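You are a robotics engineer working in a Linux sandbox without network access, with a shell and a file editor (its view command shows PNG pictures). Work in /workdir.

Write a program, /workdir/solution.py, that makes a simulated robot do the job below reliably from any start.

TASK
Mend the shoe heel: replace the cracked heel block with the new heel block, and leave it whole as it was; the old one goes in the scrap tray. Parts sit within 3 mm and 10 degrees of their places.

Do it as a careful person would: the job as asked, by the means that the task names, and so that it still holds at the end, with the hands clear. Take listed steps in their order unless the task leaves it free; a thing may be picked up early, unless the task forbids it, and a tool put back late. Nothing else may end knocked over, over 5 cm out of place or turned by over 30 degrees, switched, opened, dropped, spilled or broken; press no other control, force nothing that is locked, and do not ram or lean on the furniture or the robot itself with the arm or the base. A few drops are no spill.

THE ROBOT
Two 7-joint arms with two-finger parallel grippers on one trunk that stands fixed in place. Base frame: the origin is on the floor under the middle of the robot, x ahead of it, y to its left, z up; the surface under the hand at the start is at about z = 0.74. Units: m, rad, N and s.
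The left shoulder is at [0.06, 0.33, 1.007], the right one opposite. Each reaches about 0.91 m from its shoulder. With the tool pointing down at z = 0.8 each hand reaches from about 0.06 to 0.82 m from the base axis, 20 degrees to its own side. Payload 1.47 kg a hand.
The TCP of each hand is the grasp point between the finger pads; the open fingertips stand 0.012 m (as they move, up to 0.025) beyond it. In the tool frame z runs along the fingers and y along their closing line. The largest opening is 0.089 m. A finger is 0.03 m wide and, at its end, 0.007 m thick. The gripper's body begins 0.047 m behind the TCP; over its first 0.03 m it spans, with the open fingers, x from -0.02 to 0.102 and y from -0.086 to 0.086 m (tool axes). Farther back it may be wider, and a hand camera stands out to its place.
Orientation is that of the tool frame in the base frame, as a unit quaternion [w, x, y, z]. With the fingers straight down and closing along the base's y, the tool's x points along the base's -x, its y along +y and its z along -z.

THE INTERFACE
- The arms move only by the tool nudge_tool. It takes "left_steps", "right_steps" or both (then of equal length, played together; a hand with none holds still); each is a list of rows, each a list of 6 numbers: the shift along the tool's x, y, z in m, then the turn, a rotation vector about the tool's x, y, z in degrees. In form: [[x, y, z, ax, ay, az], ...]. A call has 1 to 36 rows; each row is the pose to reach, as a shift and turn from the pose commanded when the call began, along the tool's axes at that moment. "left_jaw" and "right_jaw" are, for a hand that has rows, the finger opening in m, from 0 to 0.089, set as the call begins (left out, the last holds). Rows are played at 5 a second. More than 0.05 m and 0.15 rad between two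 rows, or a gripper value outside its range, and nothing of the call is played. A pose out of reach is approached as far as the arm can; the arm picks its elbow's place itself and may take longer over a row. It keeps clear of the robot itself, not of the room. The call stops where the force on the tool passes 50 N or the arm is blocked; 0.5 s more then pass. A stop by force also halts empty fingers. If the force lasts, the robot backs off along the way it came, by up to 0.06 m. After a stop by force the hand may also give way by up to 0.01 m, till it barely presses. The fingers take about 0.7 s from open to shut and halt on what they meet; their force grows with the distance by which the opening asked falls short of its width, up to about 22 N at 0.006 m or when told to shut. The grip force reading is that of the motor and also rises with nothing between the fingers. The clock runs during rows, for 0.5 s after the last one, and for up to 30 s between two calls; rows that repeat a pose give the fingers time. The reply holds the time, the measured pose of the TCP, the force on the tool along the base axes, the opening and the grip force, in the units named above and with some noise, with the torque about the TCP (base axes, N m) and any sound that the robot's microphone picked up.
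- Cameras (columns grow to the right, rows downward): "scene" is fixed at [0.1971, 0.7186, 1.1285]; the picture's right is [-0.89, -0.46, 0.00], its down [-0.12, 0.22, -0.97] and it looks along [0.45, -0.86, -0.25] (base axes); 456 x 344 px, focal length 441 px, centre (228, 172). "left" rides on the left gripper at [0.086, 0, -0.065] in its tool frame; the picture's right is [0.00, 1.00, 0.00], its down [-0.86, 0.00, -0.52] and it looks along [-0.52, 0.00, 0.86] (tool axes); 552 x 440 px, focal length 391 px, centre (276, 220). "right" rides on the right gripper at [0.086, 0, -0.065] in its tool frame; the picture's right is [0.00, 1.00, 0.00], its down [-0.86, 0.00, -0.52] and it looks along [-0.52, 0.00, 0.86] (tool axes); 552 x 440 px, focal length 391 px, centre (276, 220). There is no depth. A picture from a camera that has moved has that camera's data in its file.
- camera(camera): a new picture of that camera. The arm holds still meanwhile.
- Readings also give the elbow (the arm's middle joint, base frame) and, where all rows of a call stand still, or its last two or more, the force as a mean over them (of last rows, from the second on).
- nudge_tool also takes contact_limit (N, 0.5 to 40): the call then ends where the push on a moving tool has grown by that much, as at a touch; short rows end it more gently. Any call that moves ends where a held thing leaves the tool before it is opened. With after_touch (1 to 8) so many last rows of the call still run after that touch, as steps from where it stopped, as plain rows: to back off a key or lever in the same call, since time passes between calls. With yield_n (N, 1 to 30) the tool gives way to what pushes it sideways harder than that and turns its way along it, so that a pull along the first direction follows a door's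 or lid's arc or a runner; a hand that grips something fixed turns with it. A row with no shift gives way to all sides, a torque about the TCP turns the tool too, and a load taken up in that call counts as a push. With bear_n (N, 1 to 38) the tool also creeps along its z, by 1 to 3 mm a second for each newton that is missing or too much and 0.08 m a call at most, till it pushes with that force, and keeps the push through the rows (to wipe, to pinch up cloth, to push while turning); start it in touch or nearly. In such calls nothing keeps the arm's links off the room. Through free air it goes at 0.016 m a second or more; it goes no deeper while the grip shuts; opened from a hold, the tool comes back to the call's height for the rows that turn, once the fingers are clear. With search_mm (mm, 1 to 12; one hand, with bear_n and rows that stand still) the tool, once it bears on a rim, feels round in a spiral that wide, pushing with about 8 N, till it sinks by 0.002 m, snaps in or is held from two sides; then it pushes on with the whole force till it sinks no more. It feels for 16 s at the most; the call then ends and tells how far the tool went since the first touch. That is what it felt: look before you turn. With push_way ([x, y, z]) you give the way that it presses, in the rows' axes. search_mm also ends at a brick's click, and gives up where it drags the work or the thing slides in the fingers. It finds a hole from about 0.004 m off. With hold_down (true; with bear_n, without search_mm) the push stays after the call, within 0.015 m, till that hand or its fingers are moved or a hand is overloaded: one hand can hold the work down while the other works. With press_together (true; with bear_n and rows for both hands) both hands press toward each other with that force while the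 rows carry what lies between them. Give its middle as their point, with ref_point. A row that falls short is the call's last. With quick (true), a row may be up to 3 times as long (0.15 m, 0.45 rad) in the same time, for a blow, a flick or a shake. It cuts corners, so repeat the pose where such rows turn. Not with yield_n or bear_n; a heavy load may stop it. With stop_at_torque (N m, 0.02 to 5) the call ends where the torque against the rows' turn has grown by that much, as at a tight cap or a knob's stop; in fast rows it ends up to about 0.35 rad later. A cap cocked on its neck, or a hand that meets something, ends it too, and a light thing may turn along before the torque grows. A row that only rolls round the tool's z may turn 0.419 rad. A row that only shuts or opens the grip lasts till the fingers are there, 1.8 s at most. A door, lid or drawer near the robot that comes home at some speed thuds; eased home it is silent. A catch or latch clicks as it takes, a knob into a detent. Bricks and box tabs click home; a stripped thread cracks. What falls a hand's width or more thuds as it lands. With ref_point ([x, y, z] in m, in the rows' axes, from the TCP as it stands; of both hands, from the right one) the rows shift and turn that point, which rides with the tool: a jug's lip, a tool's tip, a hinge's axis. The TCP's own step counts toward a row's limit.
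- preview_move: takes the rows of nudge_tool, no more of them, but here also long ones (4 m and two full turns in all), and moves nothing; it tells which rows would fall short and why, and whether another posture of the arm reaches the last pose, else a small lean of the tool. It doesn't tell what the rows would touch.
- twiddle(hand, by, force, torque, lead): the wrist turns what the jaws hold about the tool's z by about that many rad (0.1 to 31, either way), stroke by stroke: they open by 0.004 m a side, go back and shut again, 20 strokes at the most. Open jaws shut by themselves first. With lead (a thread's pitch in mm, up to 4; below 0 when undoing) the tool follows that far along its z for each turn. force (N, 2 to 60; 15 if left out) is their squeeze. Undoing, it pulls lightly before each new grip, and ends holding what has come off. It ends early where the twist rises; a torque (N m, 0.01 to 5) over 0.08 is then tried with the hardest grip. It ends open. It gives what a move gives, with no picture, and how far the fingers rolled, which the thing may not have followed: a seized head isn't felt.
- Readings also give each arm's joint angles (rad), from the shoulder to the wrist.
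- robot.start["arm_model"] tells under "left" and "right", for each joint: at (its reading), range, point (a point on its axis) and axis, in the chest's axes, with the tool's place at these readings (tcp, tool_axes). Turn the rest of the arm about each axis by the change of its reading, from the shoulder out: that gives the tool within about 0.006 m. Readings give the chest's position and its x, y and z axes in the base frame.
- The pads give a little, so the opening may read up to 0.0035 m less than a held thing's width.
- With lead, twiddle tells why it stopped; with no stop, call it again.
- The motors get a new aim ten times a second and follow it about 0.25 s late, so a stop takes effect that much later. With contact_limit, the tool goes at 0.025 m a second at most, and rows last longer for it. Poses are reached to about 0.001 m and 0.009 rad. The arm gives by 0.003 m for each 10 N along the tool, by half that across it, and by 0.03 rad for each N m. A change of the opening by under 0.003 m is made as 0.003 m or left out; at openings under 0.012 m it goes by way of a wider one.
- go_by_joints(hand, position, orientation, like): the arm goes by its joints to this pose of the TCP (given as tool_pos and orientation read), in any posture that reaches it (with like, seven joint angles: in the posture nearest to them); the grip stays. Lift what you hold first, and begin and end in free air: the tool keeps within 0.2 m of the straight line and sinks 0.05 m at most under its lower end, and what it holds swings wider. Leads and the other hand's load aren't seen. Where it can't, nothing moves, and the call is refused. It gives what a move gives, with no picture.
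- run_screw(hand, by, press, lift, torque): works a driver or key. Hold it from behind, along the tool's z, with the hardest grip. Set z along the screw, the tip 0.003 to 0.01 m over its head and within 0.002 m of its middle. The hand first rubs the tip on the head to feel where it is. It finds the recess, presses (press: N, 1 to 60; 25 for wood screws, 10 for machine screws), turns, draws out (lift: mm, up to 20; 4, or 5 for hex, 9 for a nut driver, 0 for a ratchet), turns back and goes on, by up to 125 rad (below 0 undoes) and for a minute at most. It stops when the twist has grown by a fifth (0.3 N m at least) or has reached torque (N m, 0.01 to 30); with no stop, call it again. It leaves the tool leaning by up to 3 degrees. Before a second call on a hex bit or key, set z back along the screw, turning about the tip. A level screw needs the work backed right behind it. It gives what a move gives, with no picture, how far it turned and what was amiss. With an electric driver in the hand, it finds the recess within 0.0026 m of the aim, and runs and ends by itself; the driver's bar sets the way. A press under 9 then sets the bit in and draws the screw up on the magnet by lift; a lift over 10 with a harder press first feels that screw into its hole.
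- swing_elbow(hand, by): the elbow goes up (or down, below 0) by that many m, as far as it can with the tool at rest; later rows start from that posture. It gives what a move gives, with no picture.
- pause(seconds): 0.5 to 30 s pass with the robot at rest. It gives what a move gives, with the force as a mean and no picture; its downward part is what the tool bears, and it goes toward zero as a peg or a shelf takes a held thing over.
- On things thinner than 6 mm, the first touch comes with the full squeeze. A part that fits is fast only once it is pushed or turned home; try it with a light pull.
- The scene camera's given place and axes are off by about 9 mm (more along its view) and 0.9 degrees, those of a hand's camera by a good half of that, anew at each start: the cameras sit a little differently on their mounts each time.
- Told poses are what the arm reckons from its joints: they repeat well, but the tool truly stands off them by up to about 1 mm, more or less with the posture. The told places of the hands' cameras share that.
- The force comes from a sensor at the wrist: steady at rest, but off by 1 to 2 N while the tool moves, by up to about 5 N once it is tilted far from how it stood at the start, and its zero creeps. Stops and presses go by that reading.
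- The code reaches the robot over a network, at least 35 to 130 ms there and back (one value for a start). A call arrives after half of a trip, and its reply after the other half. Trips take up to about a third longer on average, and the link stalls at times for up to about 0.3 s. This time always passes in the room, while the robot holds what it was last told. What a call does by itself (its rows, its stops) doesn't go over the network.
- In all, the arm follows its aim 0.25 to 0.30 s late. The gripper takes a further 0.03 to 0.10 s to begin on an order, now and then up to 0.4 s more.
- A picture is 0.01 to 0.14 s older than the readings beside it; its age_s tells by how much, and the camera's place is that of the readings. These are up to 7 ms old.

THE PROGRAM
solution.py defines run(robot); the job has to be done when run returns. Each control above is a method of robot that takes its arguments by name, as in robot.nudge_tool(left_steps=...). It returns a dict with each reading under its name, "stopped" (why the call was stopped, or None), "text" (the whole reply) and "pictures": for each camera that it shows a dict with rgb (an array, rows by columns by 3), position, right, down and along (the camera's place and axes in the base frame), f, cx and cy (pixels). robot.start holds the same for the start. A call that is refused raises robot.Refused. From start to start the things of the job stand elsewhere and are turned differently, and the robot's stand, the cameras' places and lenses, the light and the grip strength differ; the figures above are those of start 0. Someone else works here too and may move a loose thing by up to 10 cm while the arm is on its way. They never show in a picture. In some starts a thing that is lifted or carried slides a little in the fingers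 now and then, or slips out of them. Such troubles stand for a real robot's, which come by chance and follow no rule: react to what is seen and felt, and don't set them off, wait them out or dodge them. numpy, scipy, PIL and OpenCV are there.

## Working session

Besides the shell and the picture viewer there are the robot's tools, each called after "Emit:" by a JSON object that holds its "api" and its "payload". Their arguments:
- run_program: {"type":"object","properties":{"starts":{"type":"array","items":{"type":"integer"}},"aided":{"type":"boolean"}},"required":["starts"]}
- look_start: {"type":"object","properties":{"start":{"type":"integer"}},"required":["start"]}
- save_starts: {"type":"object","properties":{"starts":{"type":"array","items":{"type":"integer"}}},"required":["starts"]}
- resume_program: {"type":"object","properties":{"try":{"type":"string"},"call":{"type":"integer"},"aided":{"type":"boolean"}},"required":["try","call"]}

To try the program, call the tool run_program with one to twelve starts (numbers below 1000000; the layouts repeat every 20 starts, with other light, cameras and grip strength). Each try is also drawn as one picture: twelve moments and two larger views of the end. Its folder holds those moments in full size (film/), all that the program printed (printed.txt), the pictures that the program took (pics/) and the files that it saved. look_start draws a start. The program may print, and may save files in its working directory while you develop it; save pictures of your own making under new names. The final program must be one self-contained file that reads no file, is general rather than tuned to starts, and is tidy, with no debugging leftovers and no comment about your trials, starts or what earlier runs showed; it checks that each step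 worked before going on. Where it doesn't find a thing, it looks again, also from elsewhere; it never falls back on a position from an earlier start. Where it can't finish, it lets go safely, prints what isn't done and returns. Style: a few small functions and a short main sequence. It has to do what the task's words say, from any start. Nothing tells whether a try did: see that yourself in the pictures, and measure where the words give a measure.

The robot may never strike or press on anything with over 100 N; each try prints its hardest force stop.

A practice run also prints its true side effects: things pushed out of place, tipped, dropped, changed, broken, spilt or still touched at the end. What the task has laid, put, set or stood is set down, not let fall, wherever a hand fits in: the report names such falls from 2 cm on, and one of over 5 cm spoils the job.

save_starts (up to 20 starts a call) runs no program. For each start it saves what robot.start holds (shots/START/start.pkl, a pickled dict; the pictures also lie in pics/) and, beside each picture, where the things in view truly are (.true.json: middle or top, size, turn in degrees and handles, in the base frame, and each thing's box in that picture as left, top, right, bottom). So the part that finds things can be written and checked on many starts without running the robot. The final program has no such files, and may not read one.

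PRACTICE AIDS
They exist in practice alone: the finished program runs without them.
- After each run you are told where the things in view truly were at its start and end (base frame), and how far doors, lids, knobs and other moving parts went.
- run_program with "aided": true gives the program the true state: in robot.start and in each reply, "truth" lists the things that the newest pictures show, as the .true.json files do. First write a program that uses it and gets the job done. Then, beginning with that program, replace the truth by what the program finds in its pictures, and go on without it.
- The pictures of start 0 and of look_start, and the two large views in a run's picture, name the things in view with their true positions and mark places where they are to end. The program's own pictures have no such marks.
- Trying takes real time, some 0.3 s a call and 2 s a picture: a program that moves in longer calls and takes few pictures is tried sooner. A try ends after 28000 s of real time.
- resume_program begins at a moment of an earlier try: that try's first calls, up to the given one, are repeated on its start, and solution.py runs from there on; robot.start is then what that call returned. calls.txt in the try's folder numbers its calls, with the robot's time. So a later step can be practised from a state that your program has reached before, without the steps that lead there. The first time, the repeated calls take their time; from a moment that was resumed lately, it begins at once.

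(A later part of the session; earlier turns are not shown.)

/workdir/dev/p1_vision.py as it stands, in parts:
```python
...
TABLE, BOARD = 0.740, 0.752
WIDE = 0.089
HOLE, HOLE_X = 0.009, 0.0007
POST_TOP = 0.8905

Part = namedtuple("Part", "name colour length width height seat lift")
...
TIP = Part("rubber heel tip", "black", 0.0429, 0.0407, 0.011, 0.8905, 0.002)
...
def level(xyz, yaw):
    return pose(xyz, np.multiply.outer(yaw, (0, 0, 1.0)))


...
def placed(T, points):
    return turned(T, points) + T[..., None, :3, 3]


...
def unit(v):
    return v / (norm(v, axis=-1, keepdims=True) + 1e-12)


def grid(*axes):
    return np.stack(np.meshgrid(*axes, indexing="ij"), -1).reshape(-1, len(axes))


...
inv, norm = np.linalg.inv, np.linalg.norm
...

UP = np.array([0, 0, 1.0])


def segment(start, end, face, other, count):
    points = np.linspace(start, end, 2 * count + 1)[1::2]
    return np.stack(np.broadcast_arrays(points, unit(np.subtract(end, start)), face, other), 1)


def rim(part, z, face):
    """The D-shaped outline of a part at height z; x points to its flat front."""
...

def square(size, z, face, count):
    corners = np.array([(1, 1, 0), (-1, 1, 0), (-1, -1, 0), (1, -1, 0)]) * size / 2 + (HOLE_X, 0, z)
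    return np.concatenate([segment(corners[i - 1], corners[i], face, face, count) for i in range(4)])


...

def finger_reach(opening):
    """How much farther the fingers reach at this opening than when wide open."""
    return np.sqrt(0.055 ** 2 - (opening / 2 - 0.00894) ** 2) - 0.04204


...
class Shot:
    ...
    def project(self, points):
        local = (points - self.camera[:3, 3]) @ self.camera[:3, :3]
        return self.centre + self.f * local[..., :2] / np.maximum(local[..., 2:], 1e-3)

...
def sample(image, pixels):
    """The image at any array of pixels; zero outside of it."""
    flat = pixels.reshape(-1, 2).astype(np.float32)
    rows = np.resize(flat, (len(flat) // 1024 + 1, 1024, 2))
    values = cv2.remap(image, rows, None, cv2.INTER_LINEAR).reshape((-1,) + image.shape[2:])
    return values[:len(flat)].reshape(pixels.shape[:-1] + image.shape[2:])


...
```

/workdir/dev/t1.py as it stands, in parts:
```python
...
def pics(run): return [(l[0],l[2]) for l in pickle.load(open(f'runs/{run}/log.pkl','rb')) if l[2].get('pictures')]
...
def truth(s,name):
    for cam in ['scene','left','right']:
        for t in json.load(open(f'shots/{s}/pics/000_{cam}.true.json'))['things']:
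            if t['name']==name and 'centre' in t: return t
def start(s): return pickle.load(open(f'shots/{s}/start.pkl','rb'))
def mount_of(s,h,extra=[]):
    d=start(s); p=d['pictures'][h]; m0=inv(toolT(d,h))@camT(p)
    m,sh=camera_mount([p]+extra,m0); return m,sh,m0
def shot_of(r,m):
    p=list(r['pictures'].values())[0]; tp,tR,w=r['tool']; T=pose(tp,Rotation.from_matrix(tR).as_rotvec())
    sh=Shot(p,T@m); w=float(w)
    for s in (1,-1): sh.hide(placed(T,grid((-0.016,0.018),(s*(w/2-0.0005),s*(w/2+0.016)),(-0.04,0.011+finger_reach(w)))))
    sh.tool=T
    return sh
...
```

```bash
cd /workdir; cat dev/t1.py; echo ------; cat dev/xlib.py; echo ------; cat dev/logm.py; echo -----; cat dev/x3.py
```

```text
import sys,json,pickle,time; sys.path.insert(0,'dev')
from p1_vision import *
np.set_printoptions(suppress=True,linewidth=200)
def pics(run): return [(l[0],l[2]) for l in pickle.load(open(f'runs/{run}/log.pkl','rb')) if l[2].get('pictures')]
def toolT(rep,h):
    w,x,y,z=rep[h+'_orientation']; return pose(rep[h+'_tool_pos'],Rotation.from_quat([x,y,z,w]).as_rotvec())
def camT(p):
    return pose(p['position'],Rotation.from_matrix(np.c_[p['right'],p['down'],p['along']]).as_rotvec())
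def truth(s,name):
    for cam in ['scene','left','right']:
        for t in json.load(open(f'shots/{s}/pics/000_{cam}.true.json'))['things']:
            if t['name']==name and 'centre' in t: return t
def start(s): return pickle.load(open(f'shots/{s}/start.pkl','rb'))
def mount_of(s,h,extra=[]):
    d=start(s); p=d['pictures'][h]; m0=inv(toolT(d,h))@camT(p)
    m,sh=camera_mount([p]+extra,m0); return m,sh,m0
def shot_of(r,m):
    p=list(r['pictures'].values())[0]; tp,tR,w=r['tool']; T=pose(tp,Rotation.from_matrix(tR).as_rotvec())
    sh=Shot(p,T@m); w=float(w)
    for s in (1,-1): sh.hide(placed(T,grid((-0.016,0.018),(s*(w/2-0.0005),s*(w/2+0.016)),(-0.04,0.011+finger_reach(w)))))
    sh.tool=T
    return sh
if __name__=='__main__':
  runs,x=pickle.load(open('dev/cal3.pkl','rb'))
  for k,run in enumerate(runs):
    s=int(run.split('start')[1]); ps=pics(run); t0=time.time()
    m,sh,m0=mount_of(s,'left',[r['pictures']['left'] for t,r in ps if t=='survey' and 'left' in r['pictures']])
    print(s,'%.2f'%sh,np.round(offset(m0,m)*1000,1),np.round(x[15+10*k:22+10*k]*1000,1),'%.1fs'%(time.time()-t0))
    t=truth(s,'rubber heel tip'); H=level([*t['centre'][:2],0],np.radians(t['yaw'])); out=[]
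    for i,(tag,r) in enumerate([p for p in ps if p[0]=='tip_on'][:8]):
        if i in (2,3,5,7):
            T,q=fit([shot_of(r,m)],heel_edges([LIFT,OLD,BAND,TIP]),H,(.01,.01,.005,1e-5,1e-5,.1),np.geomspace(8,2.5,7)); o=offset(H,T)
            out.append('%s %.1f q%.2f'%(np.round(o[:3]*1000,1),np.degrees(o[5]),q))
    print('      ',' | '.join(out))
------
import numpy as np, pickle, time
from scipy.spatial.transform import Rotation as Rot
LOG=[]
def down(yaw):
    "tool x along yaw (deg), z down"
    c,s=np.cos(np.radians(yaw)),np.sin(np.radians(yaw))
    return np.array([[c,s,0],[s,-c,0],[0,0,-1.]])
class Arm:
    def __init__(s,robot,hand):
        s.r=robot; s.h=hand; s.last=robot.start; s.cp=s.p; s.cR=s.R
    def g(s,k): return np.array(s.last[s.h+'_'+k])
    @property
    def p(s): return s.g('tool_pos')
    @property
    def R(s):
        w,x,y,z=s.g('orientation'); return Rot.from_quat([x,y,z,w]).as_matrix()
    def note(s,tag,rep):
        s.last=rep; LOG.append((tag,s.h,rep))
        print(tag,s.h,'t',rep['time_s'],'p',s.p,'F',s.g('force'),'T',s.g('ft_torque'),'w',s.g('gripper_width'),s.g('gripper_force'),'stop',rep['stopped'], [l for l in rep['text'].split('\n') if not l.startswith(('left_','right_','chest','time_s','left joints','right joints'))])
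        return rep
    def go(s,p,R=None,step=0.03,jaw=None,hold=1,tag='go',**kw):
        R=s.cR if R is None else R
        d=s.cR.T@(np.array(p)-s.cp); rv=Rot.from_matrix(s.cR.T@R).as_rotvec()
        n=int(max(1,np.ceil(np.linalg.norm(d)/step),np.ceil(np.linalg.norm(rv)/0.14)))
        n=min(n,36-hold)
        rows=[[*(d*i/n),*np.degrees(rv*i/n)] for i in list(range(1,n+1))+[n]*hold]
        a={s.h+'_steps':[[float(v) for v in r] for r in rows]}
        if jaw is not None: a[s.h+'_jaw']=jaw
        rep=s.note(tag,s.r.nudge_tool(**a,**kw))
        if rep['stopped'] or 'bear_n' in kw: s.cp,s.cR=s.p,s.R
        else:
            s.cp,s.cR=np.array(p,float),R
            print('     err',np.round((s.p-s.cp)*1000,1),np.round(np.degrees(Rot.from_matrix(s.R@R.T).as_rotvec()),2))
        return rep
    def jaw(s,w,n=4):
        return s.note('jaw',s.r.nudge_tool(**{s.h+'_steps':[[0]*6]*n,s.h+'_jaw':w}))
    def pic(s,tag='pic',cam=None):
        rep=s.r.camera(camera=cam or s.h); rep['tool']=(s.p,s.R,s.g('gripper_width')); LOG.append((tag,s.h,rep)); s.seen=rep
        print('   pic',tag); return rep
def truth(rep,name):
    t=rep['truth']
    if isinstance(t,dict): t=t.get('things',t)
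    for x in t:
        if x['name']==name and 'centre' in x: return x
def save():
    pickle.dump(LOG,open('log.pkl','wb'))
------
import sys,pickle,cv2,numpy as np
run=sys.argv[1]; cols=int(sys.argv[2]); idx=eval(sys.argv[3]) if len(sys.argv)>3 else None
log=[l for l in pickle.load(open(f'runs/{run}/log.pkl','rb')) if l[2].get('pictures')]
if idx is None:
    for i,l in enumerate(log): print(i,l[0],end=' | ')
    sys.exit()
ims=[]
for i in idx:
    im=list(log[i][2]['pictures'].values())[0]['rgb'][...,::-1].copy(); im=cv2.resize(im,(552,440))
    cv2.putText(im,f'{i} {log[i][0]}',(4,16),0,0.6,(255,0,0),2); ims.append(im)
while len(ims)%cols: ims.append(np.zeros_like(ims[0]))
cv2.imwrite('pics/m.png',np.vstack([np.hstack(ims[i:i+cols]) for i in range(0,len(ims),cols)]))
-----
def run(robot):
    try: main(robot)
    finally: save()
def view(L,c,yaw,dist=0.16,tag='view',tilt=0,jaw=None):
    R=down(yaw)@Rot.from_euler('y',tilt,degrees=True).as_matrix()
    L.go(np.array(c)-R@(np.array([0.086,0,-0.065])+dist*np.array([-0.517,0,0.856])),R,jaw=jaw,hold=4); return L.pic(tag)
def main(robot):
    L=Arm(robot,'left'); R=Arm(robot,'right')
    t=truth(robot.start,'rubber heel tip'); c=np.array(t['centre']); yaw=t['yaw']
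    nb=truth(robot.start,'new heel block'); n=np.array(nb['centre'])
    R.go([0.33,-0.36,1.15],down(180)); R.pic('survey')
    L.go([0.33,0.32,1.16],down(180)); L.pic('survey')
    L.go([0.36,0.05,1.16],down(180)); L.pic('survey')
    top=np.r_[c[:2],0.896]
    view(L,top,180,0.25,'tip_on'); view(L,top,200,0.16,'tip_on',jaw=0.065); view(L,top,yaw,0.2,'tip_on',jaw=0.045); view(L,top,yaw+70,0.16,'tip_on',jaw=0.02); view(L,top,yaw+100,0.16,'tip_on',tilt=15,jaw=0.089)
    view(L,top,yaw,0.16,'tip_on',tilt=-25); view(L,top,yaw,0.16,'tip_on',tilt=15); view(L,top,yaw,0.14,'tip_on',jaw=0.065)
    L.go([0.45,0.2,1.1]); L.go([0.33,0.4,1.12],down(200))
    view(R,n,180,0.30,'new',jaw=0.089); view(R,n,150,0.18,'new'); view(R,n,90,0.18,'new',jaw=0.065); view(R,n,0,0.18,'new',jaw=0.089)
```

```bash
cd /workdir; python3 dev/logm.py 005_start2 3 "[0,1,2,3,5,11]"; cp pics/m.png pics/m1.png; python3 dev/logm.py 004_start8 3 "[6,7,9,12,15,17,20,23,24]"; cp pics/m.png pics/m2.png; cat shots/2/pics/000_left.true.json | head -c 3000
```

```text
{"time_s": 0.0, "things": [{"name": "upturned shoe", "centre": [0.623, -0.011, 0.823], "size": [0.227, 0.1, 0.142], "yaw": -75.0, "tilt": 0, "foot_top_z": [0.752, 0.894], "box": [0, 217, 206, 403]}, {"name": "heel lift", "centre": [0.602, 0.071, 0.847], "size": [0.048, 0.046, 0.008], "yaw": -75.0, "tilt": 0, "foot_top_z": [0.843, 0.851], "box": [127, 289, 187, 321]}, {"name": "new heel block", "centre": [0.53, -0.311, 0.764], "size": [0.047, 0.045, 0.025], "yaw": -77.0, "tilt": 0, "foot_top_z": [0.752, 0.777]}, {"name": "heel band", "centre": [0.602, 0.07, 0.88], "size": [0.045, 0.043, 0.009], "yaw": -75.0, "tilt": 0, "foot_top_z": [0.876, 0.885], "box": [117, 316, 178, 348]}, {"name": "rubber heel tip", "centre": [0.602, 0.07, 0.891], "size": [0.043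, 0.041, 0.011], "yaw": -75.0, "tilt": 0, "foot_top_z": [0.885, 0.896], "box": [117, 325, 174, 371]}, {"name": "cracked heel block", "centre": [0.602, 0.071, 0.863], "size": [0.047, 0.045, 0.025], "yaw": -75.0, "tilt": 0, "foot_top_z": [0.851, 0.876], "box": [119, 295, 184, 342]}, {"name": "scrap tray", "top": [0.576, 0.177, 0.756], "size": [0.104, 0.084], "yaw": -88.0}, {"name": "scrap tray", "centre": [0.576, 0.177, 0.764], "size": [0.11, 0.09, 0.025], "yaw": -88.0, "tilt": 0, "foot_top_z": [0.752, 0.777], "box": [218, 199, 325, 280]}, {"name": "heel work board", "centre": [0.603, -0.022, 0.746], "size": [0.62, 0.24, 0.012], "yaw": -88.0, "tilt": 0, "foot_top_z": [0.74, 0.752], "box": [0, 142, 379, 325]}]}
```

View /workdir/pics/m1.png

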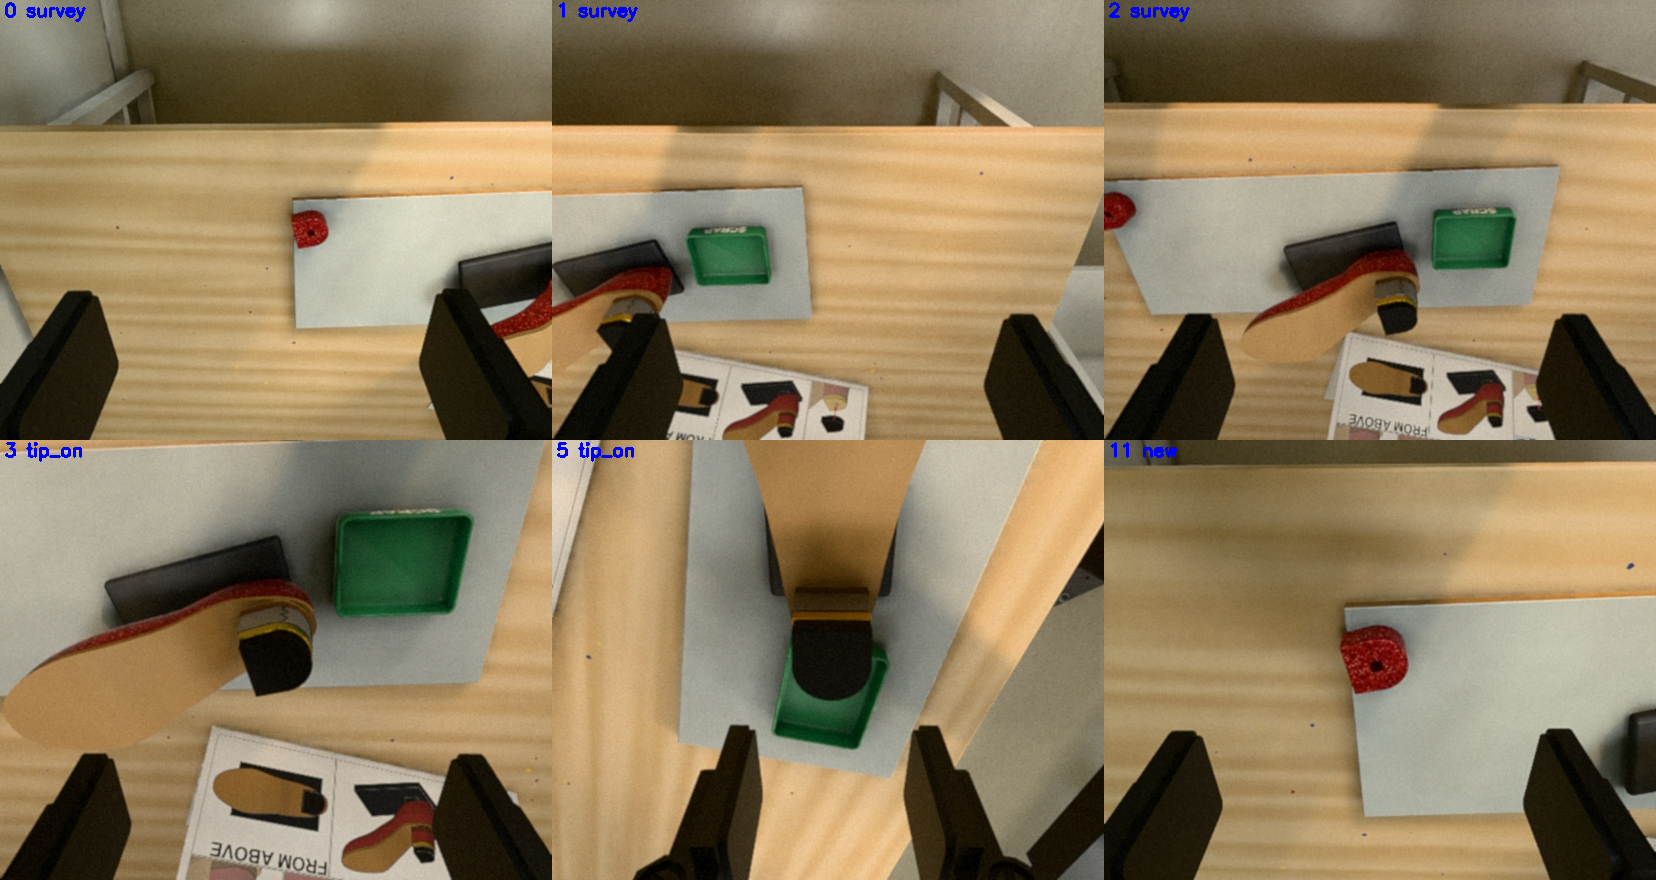

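View /workdir/pics/m2.png

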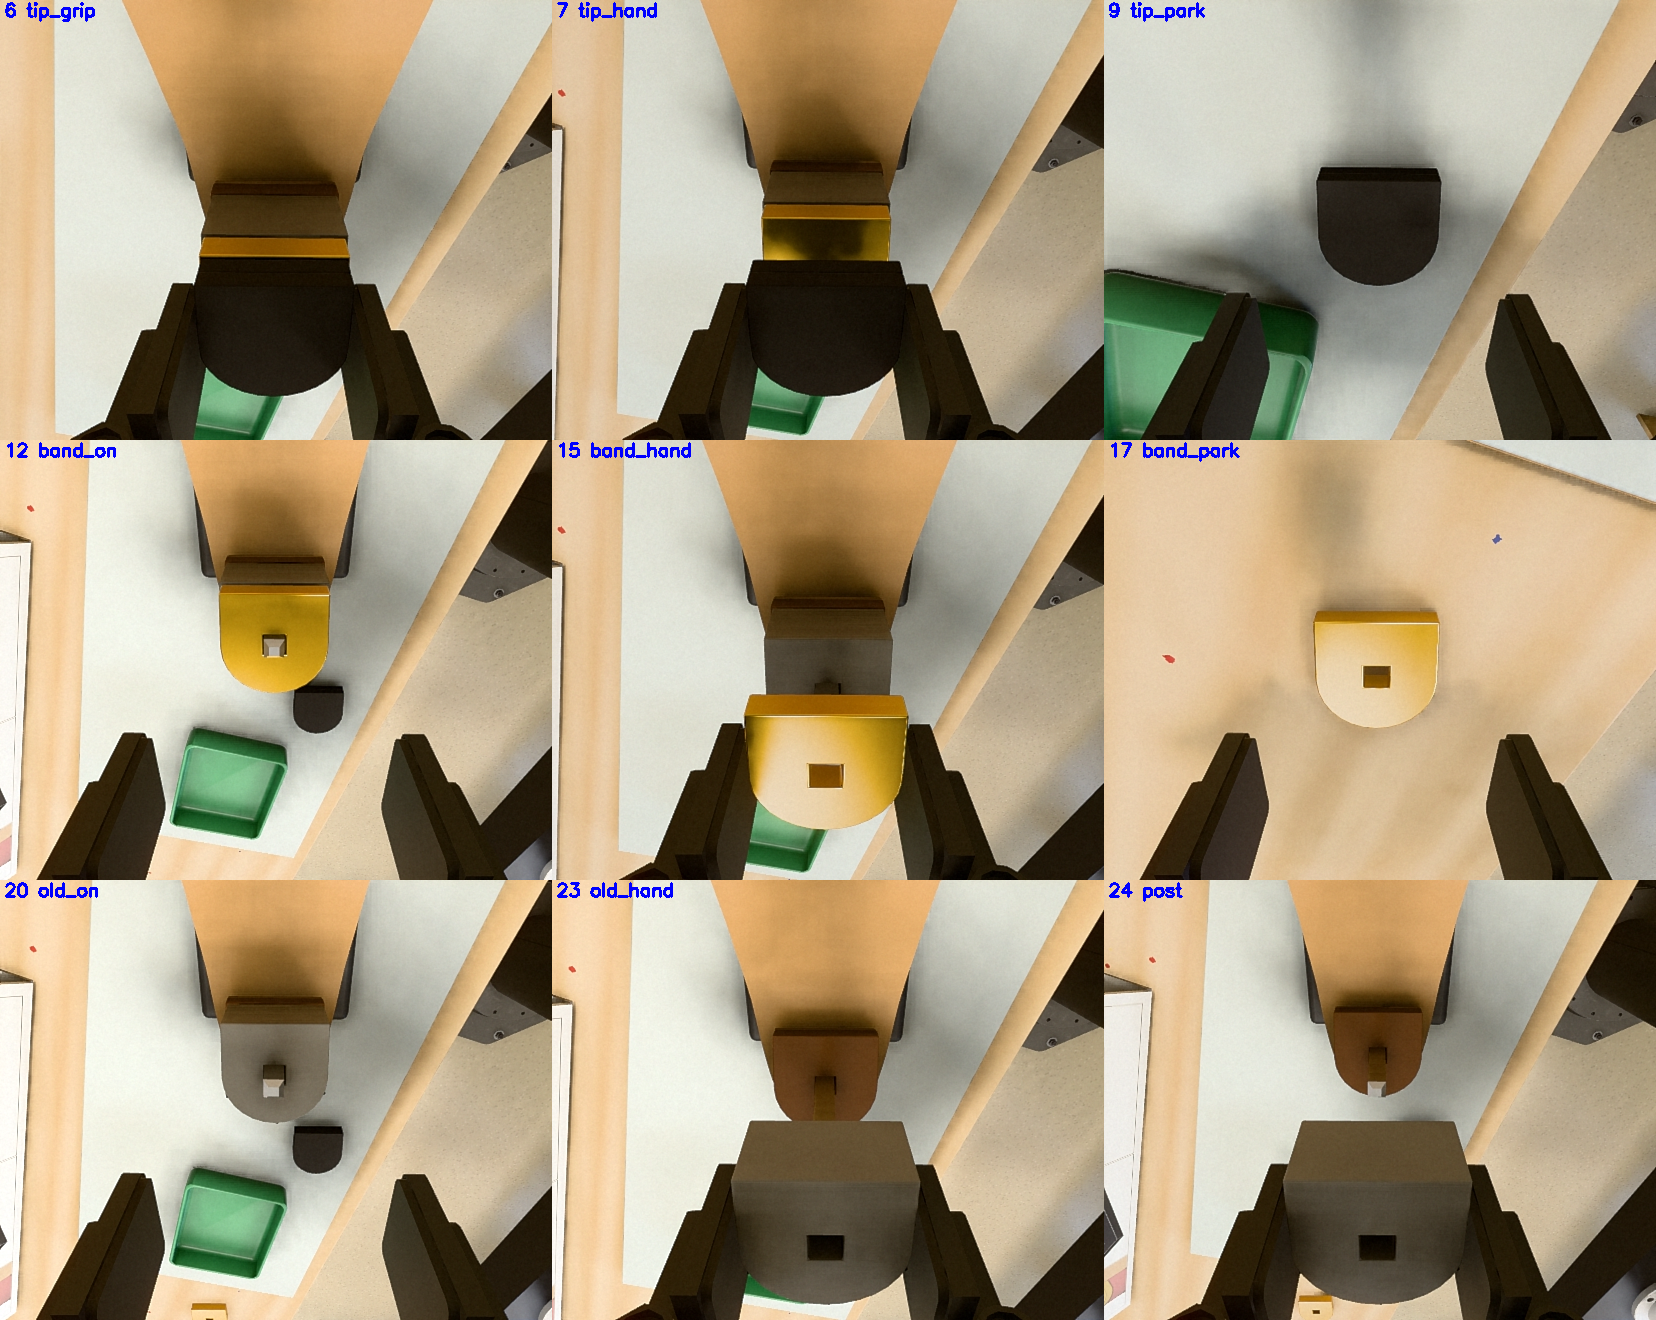

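```bash
cd /workdir; cat > dev/g2.py <<'E'
import sys; sys.path.insert(0,'dev')
from t1 import *
names=set()
for s in range(20):
    for cam in ['scene','left','right']:
        for t in json.load(open(f'shots/{s}/pics/000_{cam}.true.json'))['things']: names.add(t['name'])
print(names)
L=np.array([.06,.33]);R=np.array([.06,-.33])
for s in range(20):
    b=truth(s,'heel work board'); B=level([*b['centre'][:2],0],np.radians(b['yaw']+90))
    def loc(t): return (inv(B)@np.r_[t['centre'],1])[:2].round(2)
    h=truth(s,'rubber heel tip'); n=truth(s,'new heel block'); tr=truth(s,'scrap tray')
    lf=[truth(s,k) for k in names if 'leaf' in k or 'card' in k or 'sheet' in k]
    d=lambda t:'L%.2f R%.2f'%(norm(t['centre'][:2]-L),norm(t['centre'][:2]-R))
    print(s,'B',np.round(b['centre'][:2],2),'H',loc(h),h['yaw'],d(h),'| N',loc(n),n['tilt'],d(n),'| T',loc(tr),d(tr),'|',[(loc(t),t['yaw']) for t in lf if t])
print(lf)
E
python3 dev/g2.py; python3 - <<'E'
import pickle,numpy as np
d=pickle.load(open('/workdir/shots/0/start.pkl','rb'))
print(d.keys()); print(d['arm_model']['left'])
E
```

```text
{'new heel block', 'cracked heel block', 'scrap tray', 'heel band', 'heel work board', 'heel leaflet', 'heel lift', 'rubber heel tip', 'upturned shoe'}
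dict_keys(['stopped', 'text', 'time_s', 'left_tool_pos', 'left_orientation', 'left_force', 'left_ft_torque', 'left_gripper_width', 'left_gripper_force', 'left_joint angles', 'left_elbow', 'right_tool_pos', 'right_orientation', 'right_force', 'right_ft_torque', 'right_gripper_width', 'right_gripper_force', 'right_joint angles', 'right_elbow', 'chest position', 'chest axes', 'pictures', 'arm_model'])
{'at': [0.75992, -0.25691, 0.06824, 1.74498, 0.0171, 1.653, -2.31274], 'range': [[-3.05433, 3.05433], [-2.02458, 2.05949], [-3.05433, 3.05433], [-0.05236, 3.15905], [-3.05433, 3.05433], [-1.65806, 3.10669], [-3.05433, 3.05433]], 'point': [[0.06, 0.33, 0.0], [0.06, 0.33, 0.0], [0.006, 0.3813, 0.2834], [0.0403, 0.3438, 0.2967], [0.266, 0.0963, 0.4021], [0.266, 0.0963, 0.4021], [0.3174, 0.0404, 0.3051]], 'axis': [[0.0, 0.0, -1.0], [0.6889, 0.7248, 0.0], [0.1842, -0.1751, -0.9672], [0.7351, 0.6777, 0.0173], [-0.6745, 0.7337, -0.0822], [0.7362, 0.6768, 0.0003], [-0.0002, -0.0001, 1.0]], 'slides': [False, False, False, False, False, False, False], 'tcp': [0.3175, 0.0404, 0.1553], 'tool_axes': [[-1.0, -0.0014, -0.0002], [-0.0014, 1.0, 0.0001], [0.0002, 0.0001, -1.0]]}Traceback (most recent call last):
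  File "/workdir/dev/g2.py", line 10, in <module>
    b=truth(s,'heel work board'); B=level([*b['centre'][:2],0],np.radians(b['yaw']+90))
                                            ~^^^^^^^^^^
TypeError: 'NoneType' object is not subscriptable
```

```bash
cd /workdir; cat > dev/g2.py <<'E'
import sys; sys.path.insert(0,'dev')
from t1 import *
L=np.array([.06,.33]);R=np.array([.06,-.33])
for s in range(20):
    b=truth(s,'heel work board')
    B=level([*b['centre'][:2],0],np.radians(b['yaw']+90)) if b else np.eye(4)
    def loc(t): return (inv(B)@np.r_[t['centre'],1])[:2].round(2) if t else None
    h=truth(s,'rubber heel tip'); n=truth(s,'new heel block'); tr=truth(s,'scrap tray')
    lf=truth(s,'heel leaflet')
    d=lambda t:'L%.2f R%.2f'%(norm(t['centre'][:2]-L),norm(t['centre'][:2]-R)) if t else ''
    print(s,'B',B[:2,3].round(2),'H',loc(h),h['yaw'],d(h),'| N',loc(n),n and n['tilt'],d(n),'| T',loc(tr),d(tr),'|',lf and (loc(lf),lf['yaw'],lf['size'],lf['tilt']))
E
python3 dev/g2.py
```

```text
0 B [0. 0.] H [ 0.54 -0.12] -88.0 L0.66 R0.52 | N [ 0.59 -0.43] 0 L0.93 R0.54 | T [0.49 0.1 ] L0.49 R0.61 | None
1 B [0.49 0.06] H [ 0.04 -0.  ] -105.0 L0.54 R0.61 | N [-0.13 -0.3 ] 25 L0.64 R0.32 | T [-0.02  0.2 ] L0.41 R0.72 | (array([0.29, 0.18]), -87.0, [0.42, 0.193, 0.265], 0)
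2 B [ 0.6  -0.02] H [0.   0.09] -75.0 L0.60 R0.67 | N [-0.08 -0.29] 0 L0.79 R0.47 | T [-0.02  0.2 ] L0.54 R0.72 | None
3 B [0.63 0.01] H [0.   0.09] -89.0 L0.61 R0.72 | N [ 0.01 -0.34] 0 L0.87 R0.57 | T None  | None
4 B [0. 0.] H [0.64 0.2 ] -56.0 L0.59 R0.78 | N [ 0.68 -0.23] 0 L0.84 R0.63 | T None  | None
5 B [0.48 0.06] H [0.05 0.06] -115.0 L0.52 R0.65 | N [-0.08 -0.32] 22 L0.68 R0.36 | T [-0.02  0.2 ] L0.40 R0.71 | None
6 B [0. 0.] H [0.63 0.11] -85.0 L0.61 R0.72 | N [ 0.61 -0.28] 18 L0.82 R0.55 | T [0.65 0.25] L0.60 R0.83 | None
7 B [ 0.47 -0.01] H [0.02 0.03] -115.0 L0.52 R0.55 | N [-0.  -0.3] 0 L0.76 R0.43 | T [-0.02  0.2 ] L0.40 R0.64 | (array([0.32, 0.1 ]), -92.0, [0.42, 0.193, 0.265], 0)
8 B [0.55 0.1 ] H [-0.01 -0.02] -73.0 L0.55 R0.63 | N [ 0.   -0.27] 0 L0.71 R0.52 | T [-0.02  0.2 ] L0.46 R0.78 | None
9 B [ 0.55 -0.04] H [-0.02  0.04] -77.0 L0.58 R0.57 | N [-0.11 -0.32] 16 L0.80 R0.39 | T [-0.02  0.2 ] L0.51 R0.68 | None
10 B [0.61 0.05] H [-0.01  0.03] -108.0 L0.60 R0.69 | N [-0.06 -0.28] 0 L0.73 R0.49 | T [-0.02  0.2 ] L0.56 R0.80 | None
11 B [0. 0.] H [0.65 0.13] -92.0 L0.62 R0.75 | N [ 0.62 -0.22] 22 L0.78 R0.57 | T [ 0.51 -0.01] L0.56 R0.56 | None
12 B [0.52 0.06] H [-0.02 -0.02] -72.0 L0.52 R0.57 | N [-0.09 -0.34] 14 L0.71 R0.38 | T [-0.02  0.2 ] L0.45 R0.74 | None
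13 B [0.52 0.06] H [ 0.01 -0.02] -78.0 L0.55 R0.60 | N [-0.06 -0.32] 22 L0.71 R0.39 | T [-0.02  0.2 ] L0.45 R0.74 | None
14 B [ 0.49 -0.04] H [-0.01  0.04] -59.0 L0.53 R0.53 | N [-0.03 -0.33] 16 L0.82 R0.42 | T [-0.02  0.2 ] L0.44 R0.63 | (array([0.29, 0.15]), -87.0, [0.42, 0.193, 0.265], 0)
15 B [0.57 0.15] H [ 0.02 -0.03] -110.0 L0.57 R0.70 | N [-0.06 -0.33] 18 L0.70 R0.50 | T [-0.02  0.2 ] L0.47 R0.83 | None
16 B [0. 0.] H [0.64 0.01] -50.0 L0.66 R0.67 | N [ 0.58 -0.23] 0 L0.77 R0.53 | T [0.65 0.24] L0.60 R0.82 | None
17 B [ 0.6  -0.05] H [0.04 0.04] -96.0 L0.68 R0.66 | N [-0.09 -0.29] 0 L0.81 R0.46 | T [-0.1   0.06] L0.54 R0.55 | None
18 B [0. 0.] H [0.64 0.18] -83.0 L0.60 R0.77 | N [ 0.65 -0.25] 24 L0.82 R0.59 | T [0.57 0.27] L0.51 R0.79 | None
19 B [0.53 0.12] H [-0.01  0.01] -75.0 L0.50 R0.65 | N [-0.11 -0.32] 25 L0.64 R0.38 | T [-0.02  0.2 ] L0.44 R0.79 | None
```

```bash
cd /workdir; cat dev/maps.py; python3 - <<'E'
import cv2,numpy as np
ims=[]
for s in range(20):
    import pickle
    d=pickle.load(open(f'shots/{s}/start.pkl','rb'))
    im=cv2.resize(d['pictures']['left']['rgb'][...,::-1].copy(),(368,293)); cv2.putText(im,str(s),(4,18),0,0.7,(255,0,0),2); ims.append(im)
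cv2.imwrite('pics/m.png',np.vstack([np.hstack(ims[i:i+5]) for i in range(0,20,5)]))
E
```

```text
import pickle,numpy as np,cv2
def proj(p,X):
    d=X-p['position']; z=d@p['along']
    return np.stack([p['cx']+p['f']*(d@p['right'])/z,p['cy']+p['f']*(d@p['down'])/z],-1),z
ims=[]
xs=np.arange(0.95,0.25,-0.0025); ys=np.arange(0.6,-0.6,-0.0025)
X,Y=np.meshgrid(xs,ys,indexing='ij'); P=np.stack([X,Y,np.full_like(X,0.745)],-1)
for s in range(20):
    d=pickle.load(open(f'shots/{s}/start.pkl','rb'))
    out=np.zeros(X.shape+(3,),np.uint8)
    for c in ['scene','right','left']:
        p=d['pictures'][c]; uv,z=proj(p,P); uv=uv.astype(np.float32)
        im=cv2.remap(p['rgb'],uv[...,0],uv[...,1],1)
        h,w=p['rgb'].shape[:2]
        ok=(uv[...,0]>0)&(uv[...,0]<w-1)&(uv[...,1]>0)&(uv[...,1]<(h-1 if c=='scene' else 310))&(z>0)
        if c=='left': ok&=(Y>-0.05)
        out[ok]=im[ok]
    for sy,col in [(0.33,(0,0,255)),(-0.33,(255,0,255))]:
        cv2.circle(out,(int((0.6-sy)/0.0025),int((0.95-0.06)/0.0025)),int(0.70/0.0025),col,1)
    for x in (0.3,0.4,0.5,0.6,0.7,0.8): cv2.putText(out,str(x),(0,int((0.95-x)/0.0025)+3),0,0.35,(255,255,255),1); cv2.line(out,(22,int((0.95-x)/0.0025)),(40,int((0.95-x)/0.0025)),(255,255,255),1)
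    cv2.putText(out,str(s),(440,25),0,0.7,(255,255,0),2)
    ims.append(out)
cv2.imwrite('pics/m.png',np.vstack([np.hstack(ims[i:i+4]) for i in range(0,20,4)])[...,::-1])
```

View /workdir/pics/m.png

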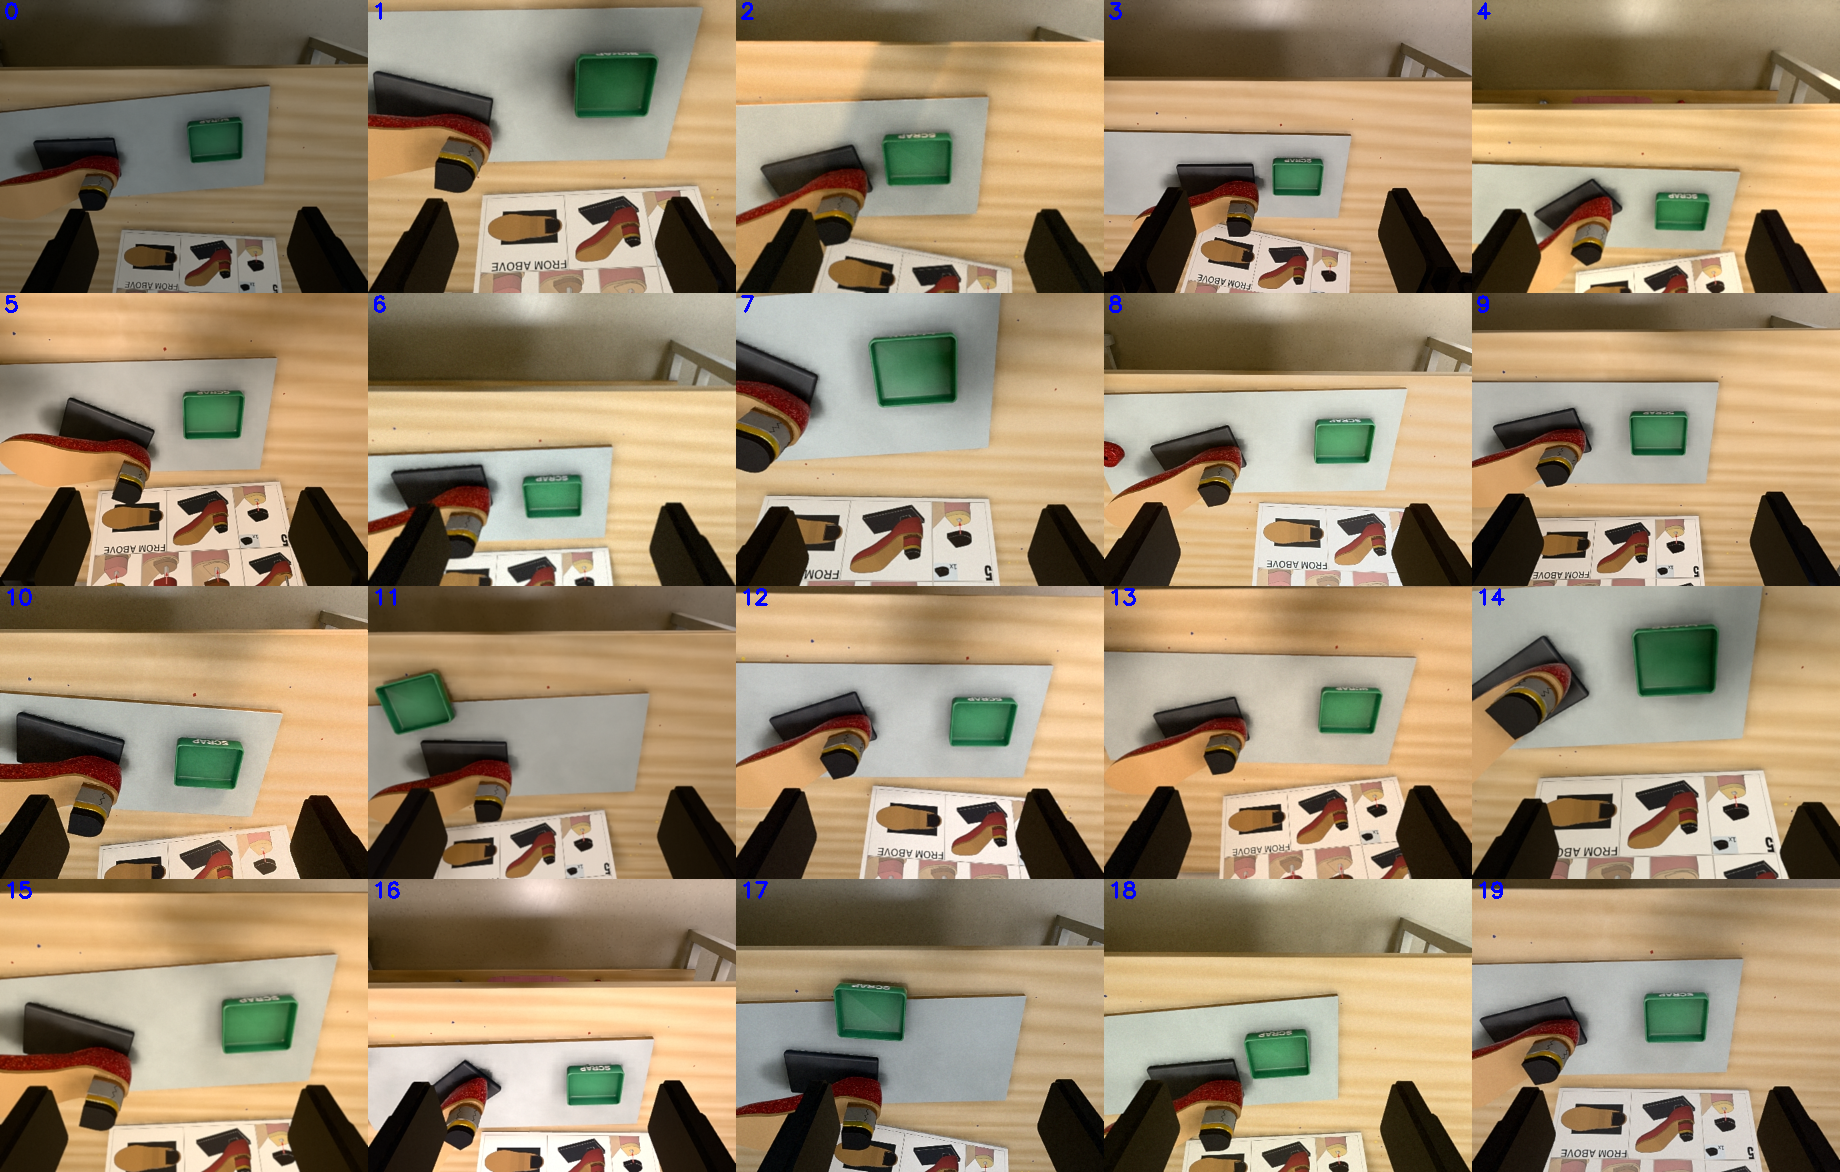

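```bash
cd /workdir; cp dev/p1_vision.py dev/p1_old.py; python3 - <<'E'
s=open('dev/p1_vision.py').read()
a=s.index('def square(size'); b=s.index('def finger_reach')
s=s[:a]+'''def rectangle(length, width, z, face, count):
    corners = np.array([(1, 1, 0), (-1, 1, 0), (-1, -1, 0), (1, -1, 0)]) * (length / 2, width / 2, 0) + (0, 0, z)
    return np.concatenate([segment(a, b, face, unit(np.cross(b - a, UP)), count) for a, b in zip(np.roll(corners, 1, 0), corners)])


def post_square(size, z, face):
    """The outline of the post, or of the hole for it, which shows only along with its face."""
    edges = rectangle(size, size, z, face, 4)
    edges[:, 0, 0] += POST_X
    edges[:, 3] = face
    return edges


def patch(half_length, half_width, z):
    return np.c_[np.delete(grid((-1, 0, 1), (-1, 0, 1)), 4, 0) * (half_length, half_width), np.full(8, z)]


def part_shape(part):
    """A loose part about its middle. The tip's hole shows only from below."""
    top, front, side = part.height / 2, part.length / 2, part.width / 2
    edges = [rim(part, top, UP), rim(part, -top, -UP), post_square(HOLE, -top, -UP)]
    if part is not TIP:
        edges.append(post_square(HOLE, top, UP))
    for s in (1, -1):
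        edges.append(segment((front, s * side, -top), (front, s * side, top), (1, 0, 0), (0, s, 0), int(top / 0.003)))
    return Shape(part.name, np.concatenate(edges), patch(0.012, 0.012, top), part.colour, top, True)


def heel_shape(stack):
    """The parts on the post, in a frame on the floor under the heel."""
    top, z = stack[-1], stack[-1].seat + stack[-1].height / 2
    edges = [rim(top, z, UP)] + [rim(part, part.seat - part.height / 2, -UP) for part in stack[-2:]]
    if top is not TIP:
        edges += [post_square(0.0041, POST_TOP, UP), post_square(0.0075, POST_TOP - 0.0045, UP)]
    return Shape("heel", np.concatenate(edges), patch(0.012, 0.012, z), top.colour, None, False)


TRAY = Shape("scrap tray", np.concatenate([rectangle(0.11, 0.09, z, np.sign(z) * UP, 14) for z in (0.0125, -0.0125)]),
             patch(0.035, 0.025, 0), "green", 0.0125, True)
WORK_BOARD = Shape("work board", rectangle(*BOARD_SIZE, BOARD, UP, 40), patch(0.28, 0.09, BOARD), "pale", None, False)


'''+s[b:]
s=s.replace('HOLE, HOLE_X = 0.009, 0.0007\nPOST_TOP = 0.8905\n','HOLE, POST_X, POST_TOP = 0.009, 0.0007, 0.8905\nBOARD_SIZE = np.array([0.24, 0.62])\n')
s=s.replace('UP = np.array([0, 0, 1.0])\n','UP = np.array([0, 0, 1.0])\nShape = namedtuple("Shape", "name edges face colour rise loose")\n')
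open('dev/p1_vision.py','w').write(s)
E
cat > dev/t2.py <<'E'
import sys; sys.path.insert(0,'dev')
from t1 import *
# colour statistics of true faces
def feats(sh,pts):
    im=cv2.GaussianBlur(sh.rgb,(0,0),1.5)+0.02; ref=np.percentile(im.sum(-1)[::4,::4],80)
    px=sh.project(pts); ok=sample(sh.clear,px)>0
    if ok.sum()<4: return None
    v=sample(im,px)[ok]; return np.c_[v.sum(1)/ref,v[:,0]/v[:,1],v[:,1]/v[:,2]]
acc={}
for run in ['004_start8']+['005_start%d'%i for i in (0,1,2,4,5,7,11,13)]:
    s=int(run.split('start')[1]); ps=pics(run); M={h:mount_of(s,h)[0] for h in ('left','right')}
    for i,(tag,r) in enumerate(ps):
        h=list(r['pictures'])[0]
        if h=='scene': continue
        sh=shot_of(r,M[h])
        for t in r['truth']:
            if 'centre' not in t or t.get('tilt',0)>5: continue
            T=level(t['centre'],np.radians(t['yaw'])); n=t['name']
            top={'rubber heel tip':True,'new heel block':True,'heel band':tag.startswith('band'),'cracked heel block':tag.startswith('old'),'heel lift':tag=='post'}
            if top.get(n): f=feats(sh,placed(T,patch(.012,.012,t['size'][2]/2)))
            elif n=='scrap tray': f=feats(sh,placed(T,patch(.035,.025,0)))
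            elif n=='heel work board':
                f=feats(sh,placed(T,np.c_[np.linspace(-.29,.29,12),np.full(12,-.105),np.full(12,.006)]))
                g=feats(sh,placed(T,np.c_[np.full(6,-.36),np.linspace(-.1,.1,6),np.full(6,-.006)]))
                if g is not None: acc.setdefault('wood',[]).append(np.median(g,0))
            else: continue
            if f is not None: acc.setdefault(n,[]).append(np.median(f,0))
for n,v in acc.items():
    v=np.array(v); print(n,len(v)); print(np.percentile(v,[0,5,50,95,100],axis=0).T.round(2))
E
python3 dev/t2.py
```

```text
rubber heel tip 112
[[0.06 0.07 0.13 0.29 0.68]
 [0.24 0.97 1.21 1.38 1.5 ]
 [0.92 1.04 1.44 1.92 4.9 ]]
wood 33
[[0.14 0.66 1.   1.05 1.12]
 [0.54 1.1  1.16 1.26 1.28]
 [1.19 1.21 1.32 1.45 2.22]]
heel work board 106
[[0.19 0.64 0.94 1.07 1.25]
 [0.49 0.95 0.99 1.05 1.11]
 [1.01 1.02 1.06 1.15 2.37]]
scrap tray 72
[[0.12 0.19 0.49 0.7  1.  ]
 [0.42 0.46 0.64 1.1  1.31]
 [1.16 1.21 1.43 1.76 1.97]]
heel band 10
[[ 0.44  0.5   0.93  1.03  1.06]
 [ 1.11  1.12  1.17  1.31  1.32]
 [ 1.22  1.27  1.41  8.96 11.34]]
cracked heel block 8
[[0.3  0.31 0.49 0.55 0.56]
 [1.04 1.05 1.07 1.14 1.15]
 [1.09 1.1  1.15 1.33 1.36]]
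heel lift 4
[[0.23 0.24 0.27 0.37 0.39]
 [0.35 0.36 0.62 1.47 1.59]
 [2.09 2.11 2.29 2.43 2.44]]
new heel block 29
[[0.18 0.2  0.27 0.38 0.38]
 [2.17 2.78 6.89 9.   9.28]
 [0.97 1.04 1.32 1.71 1.98]]
```

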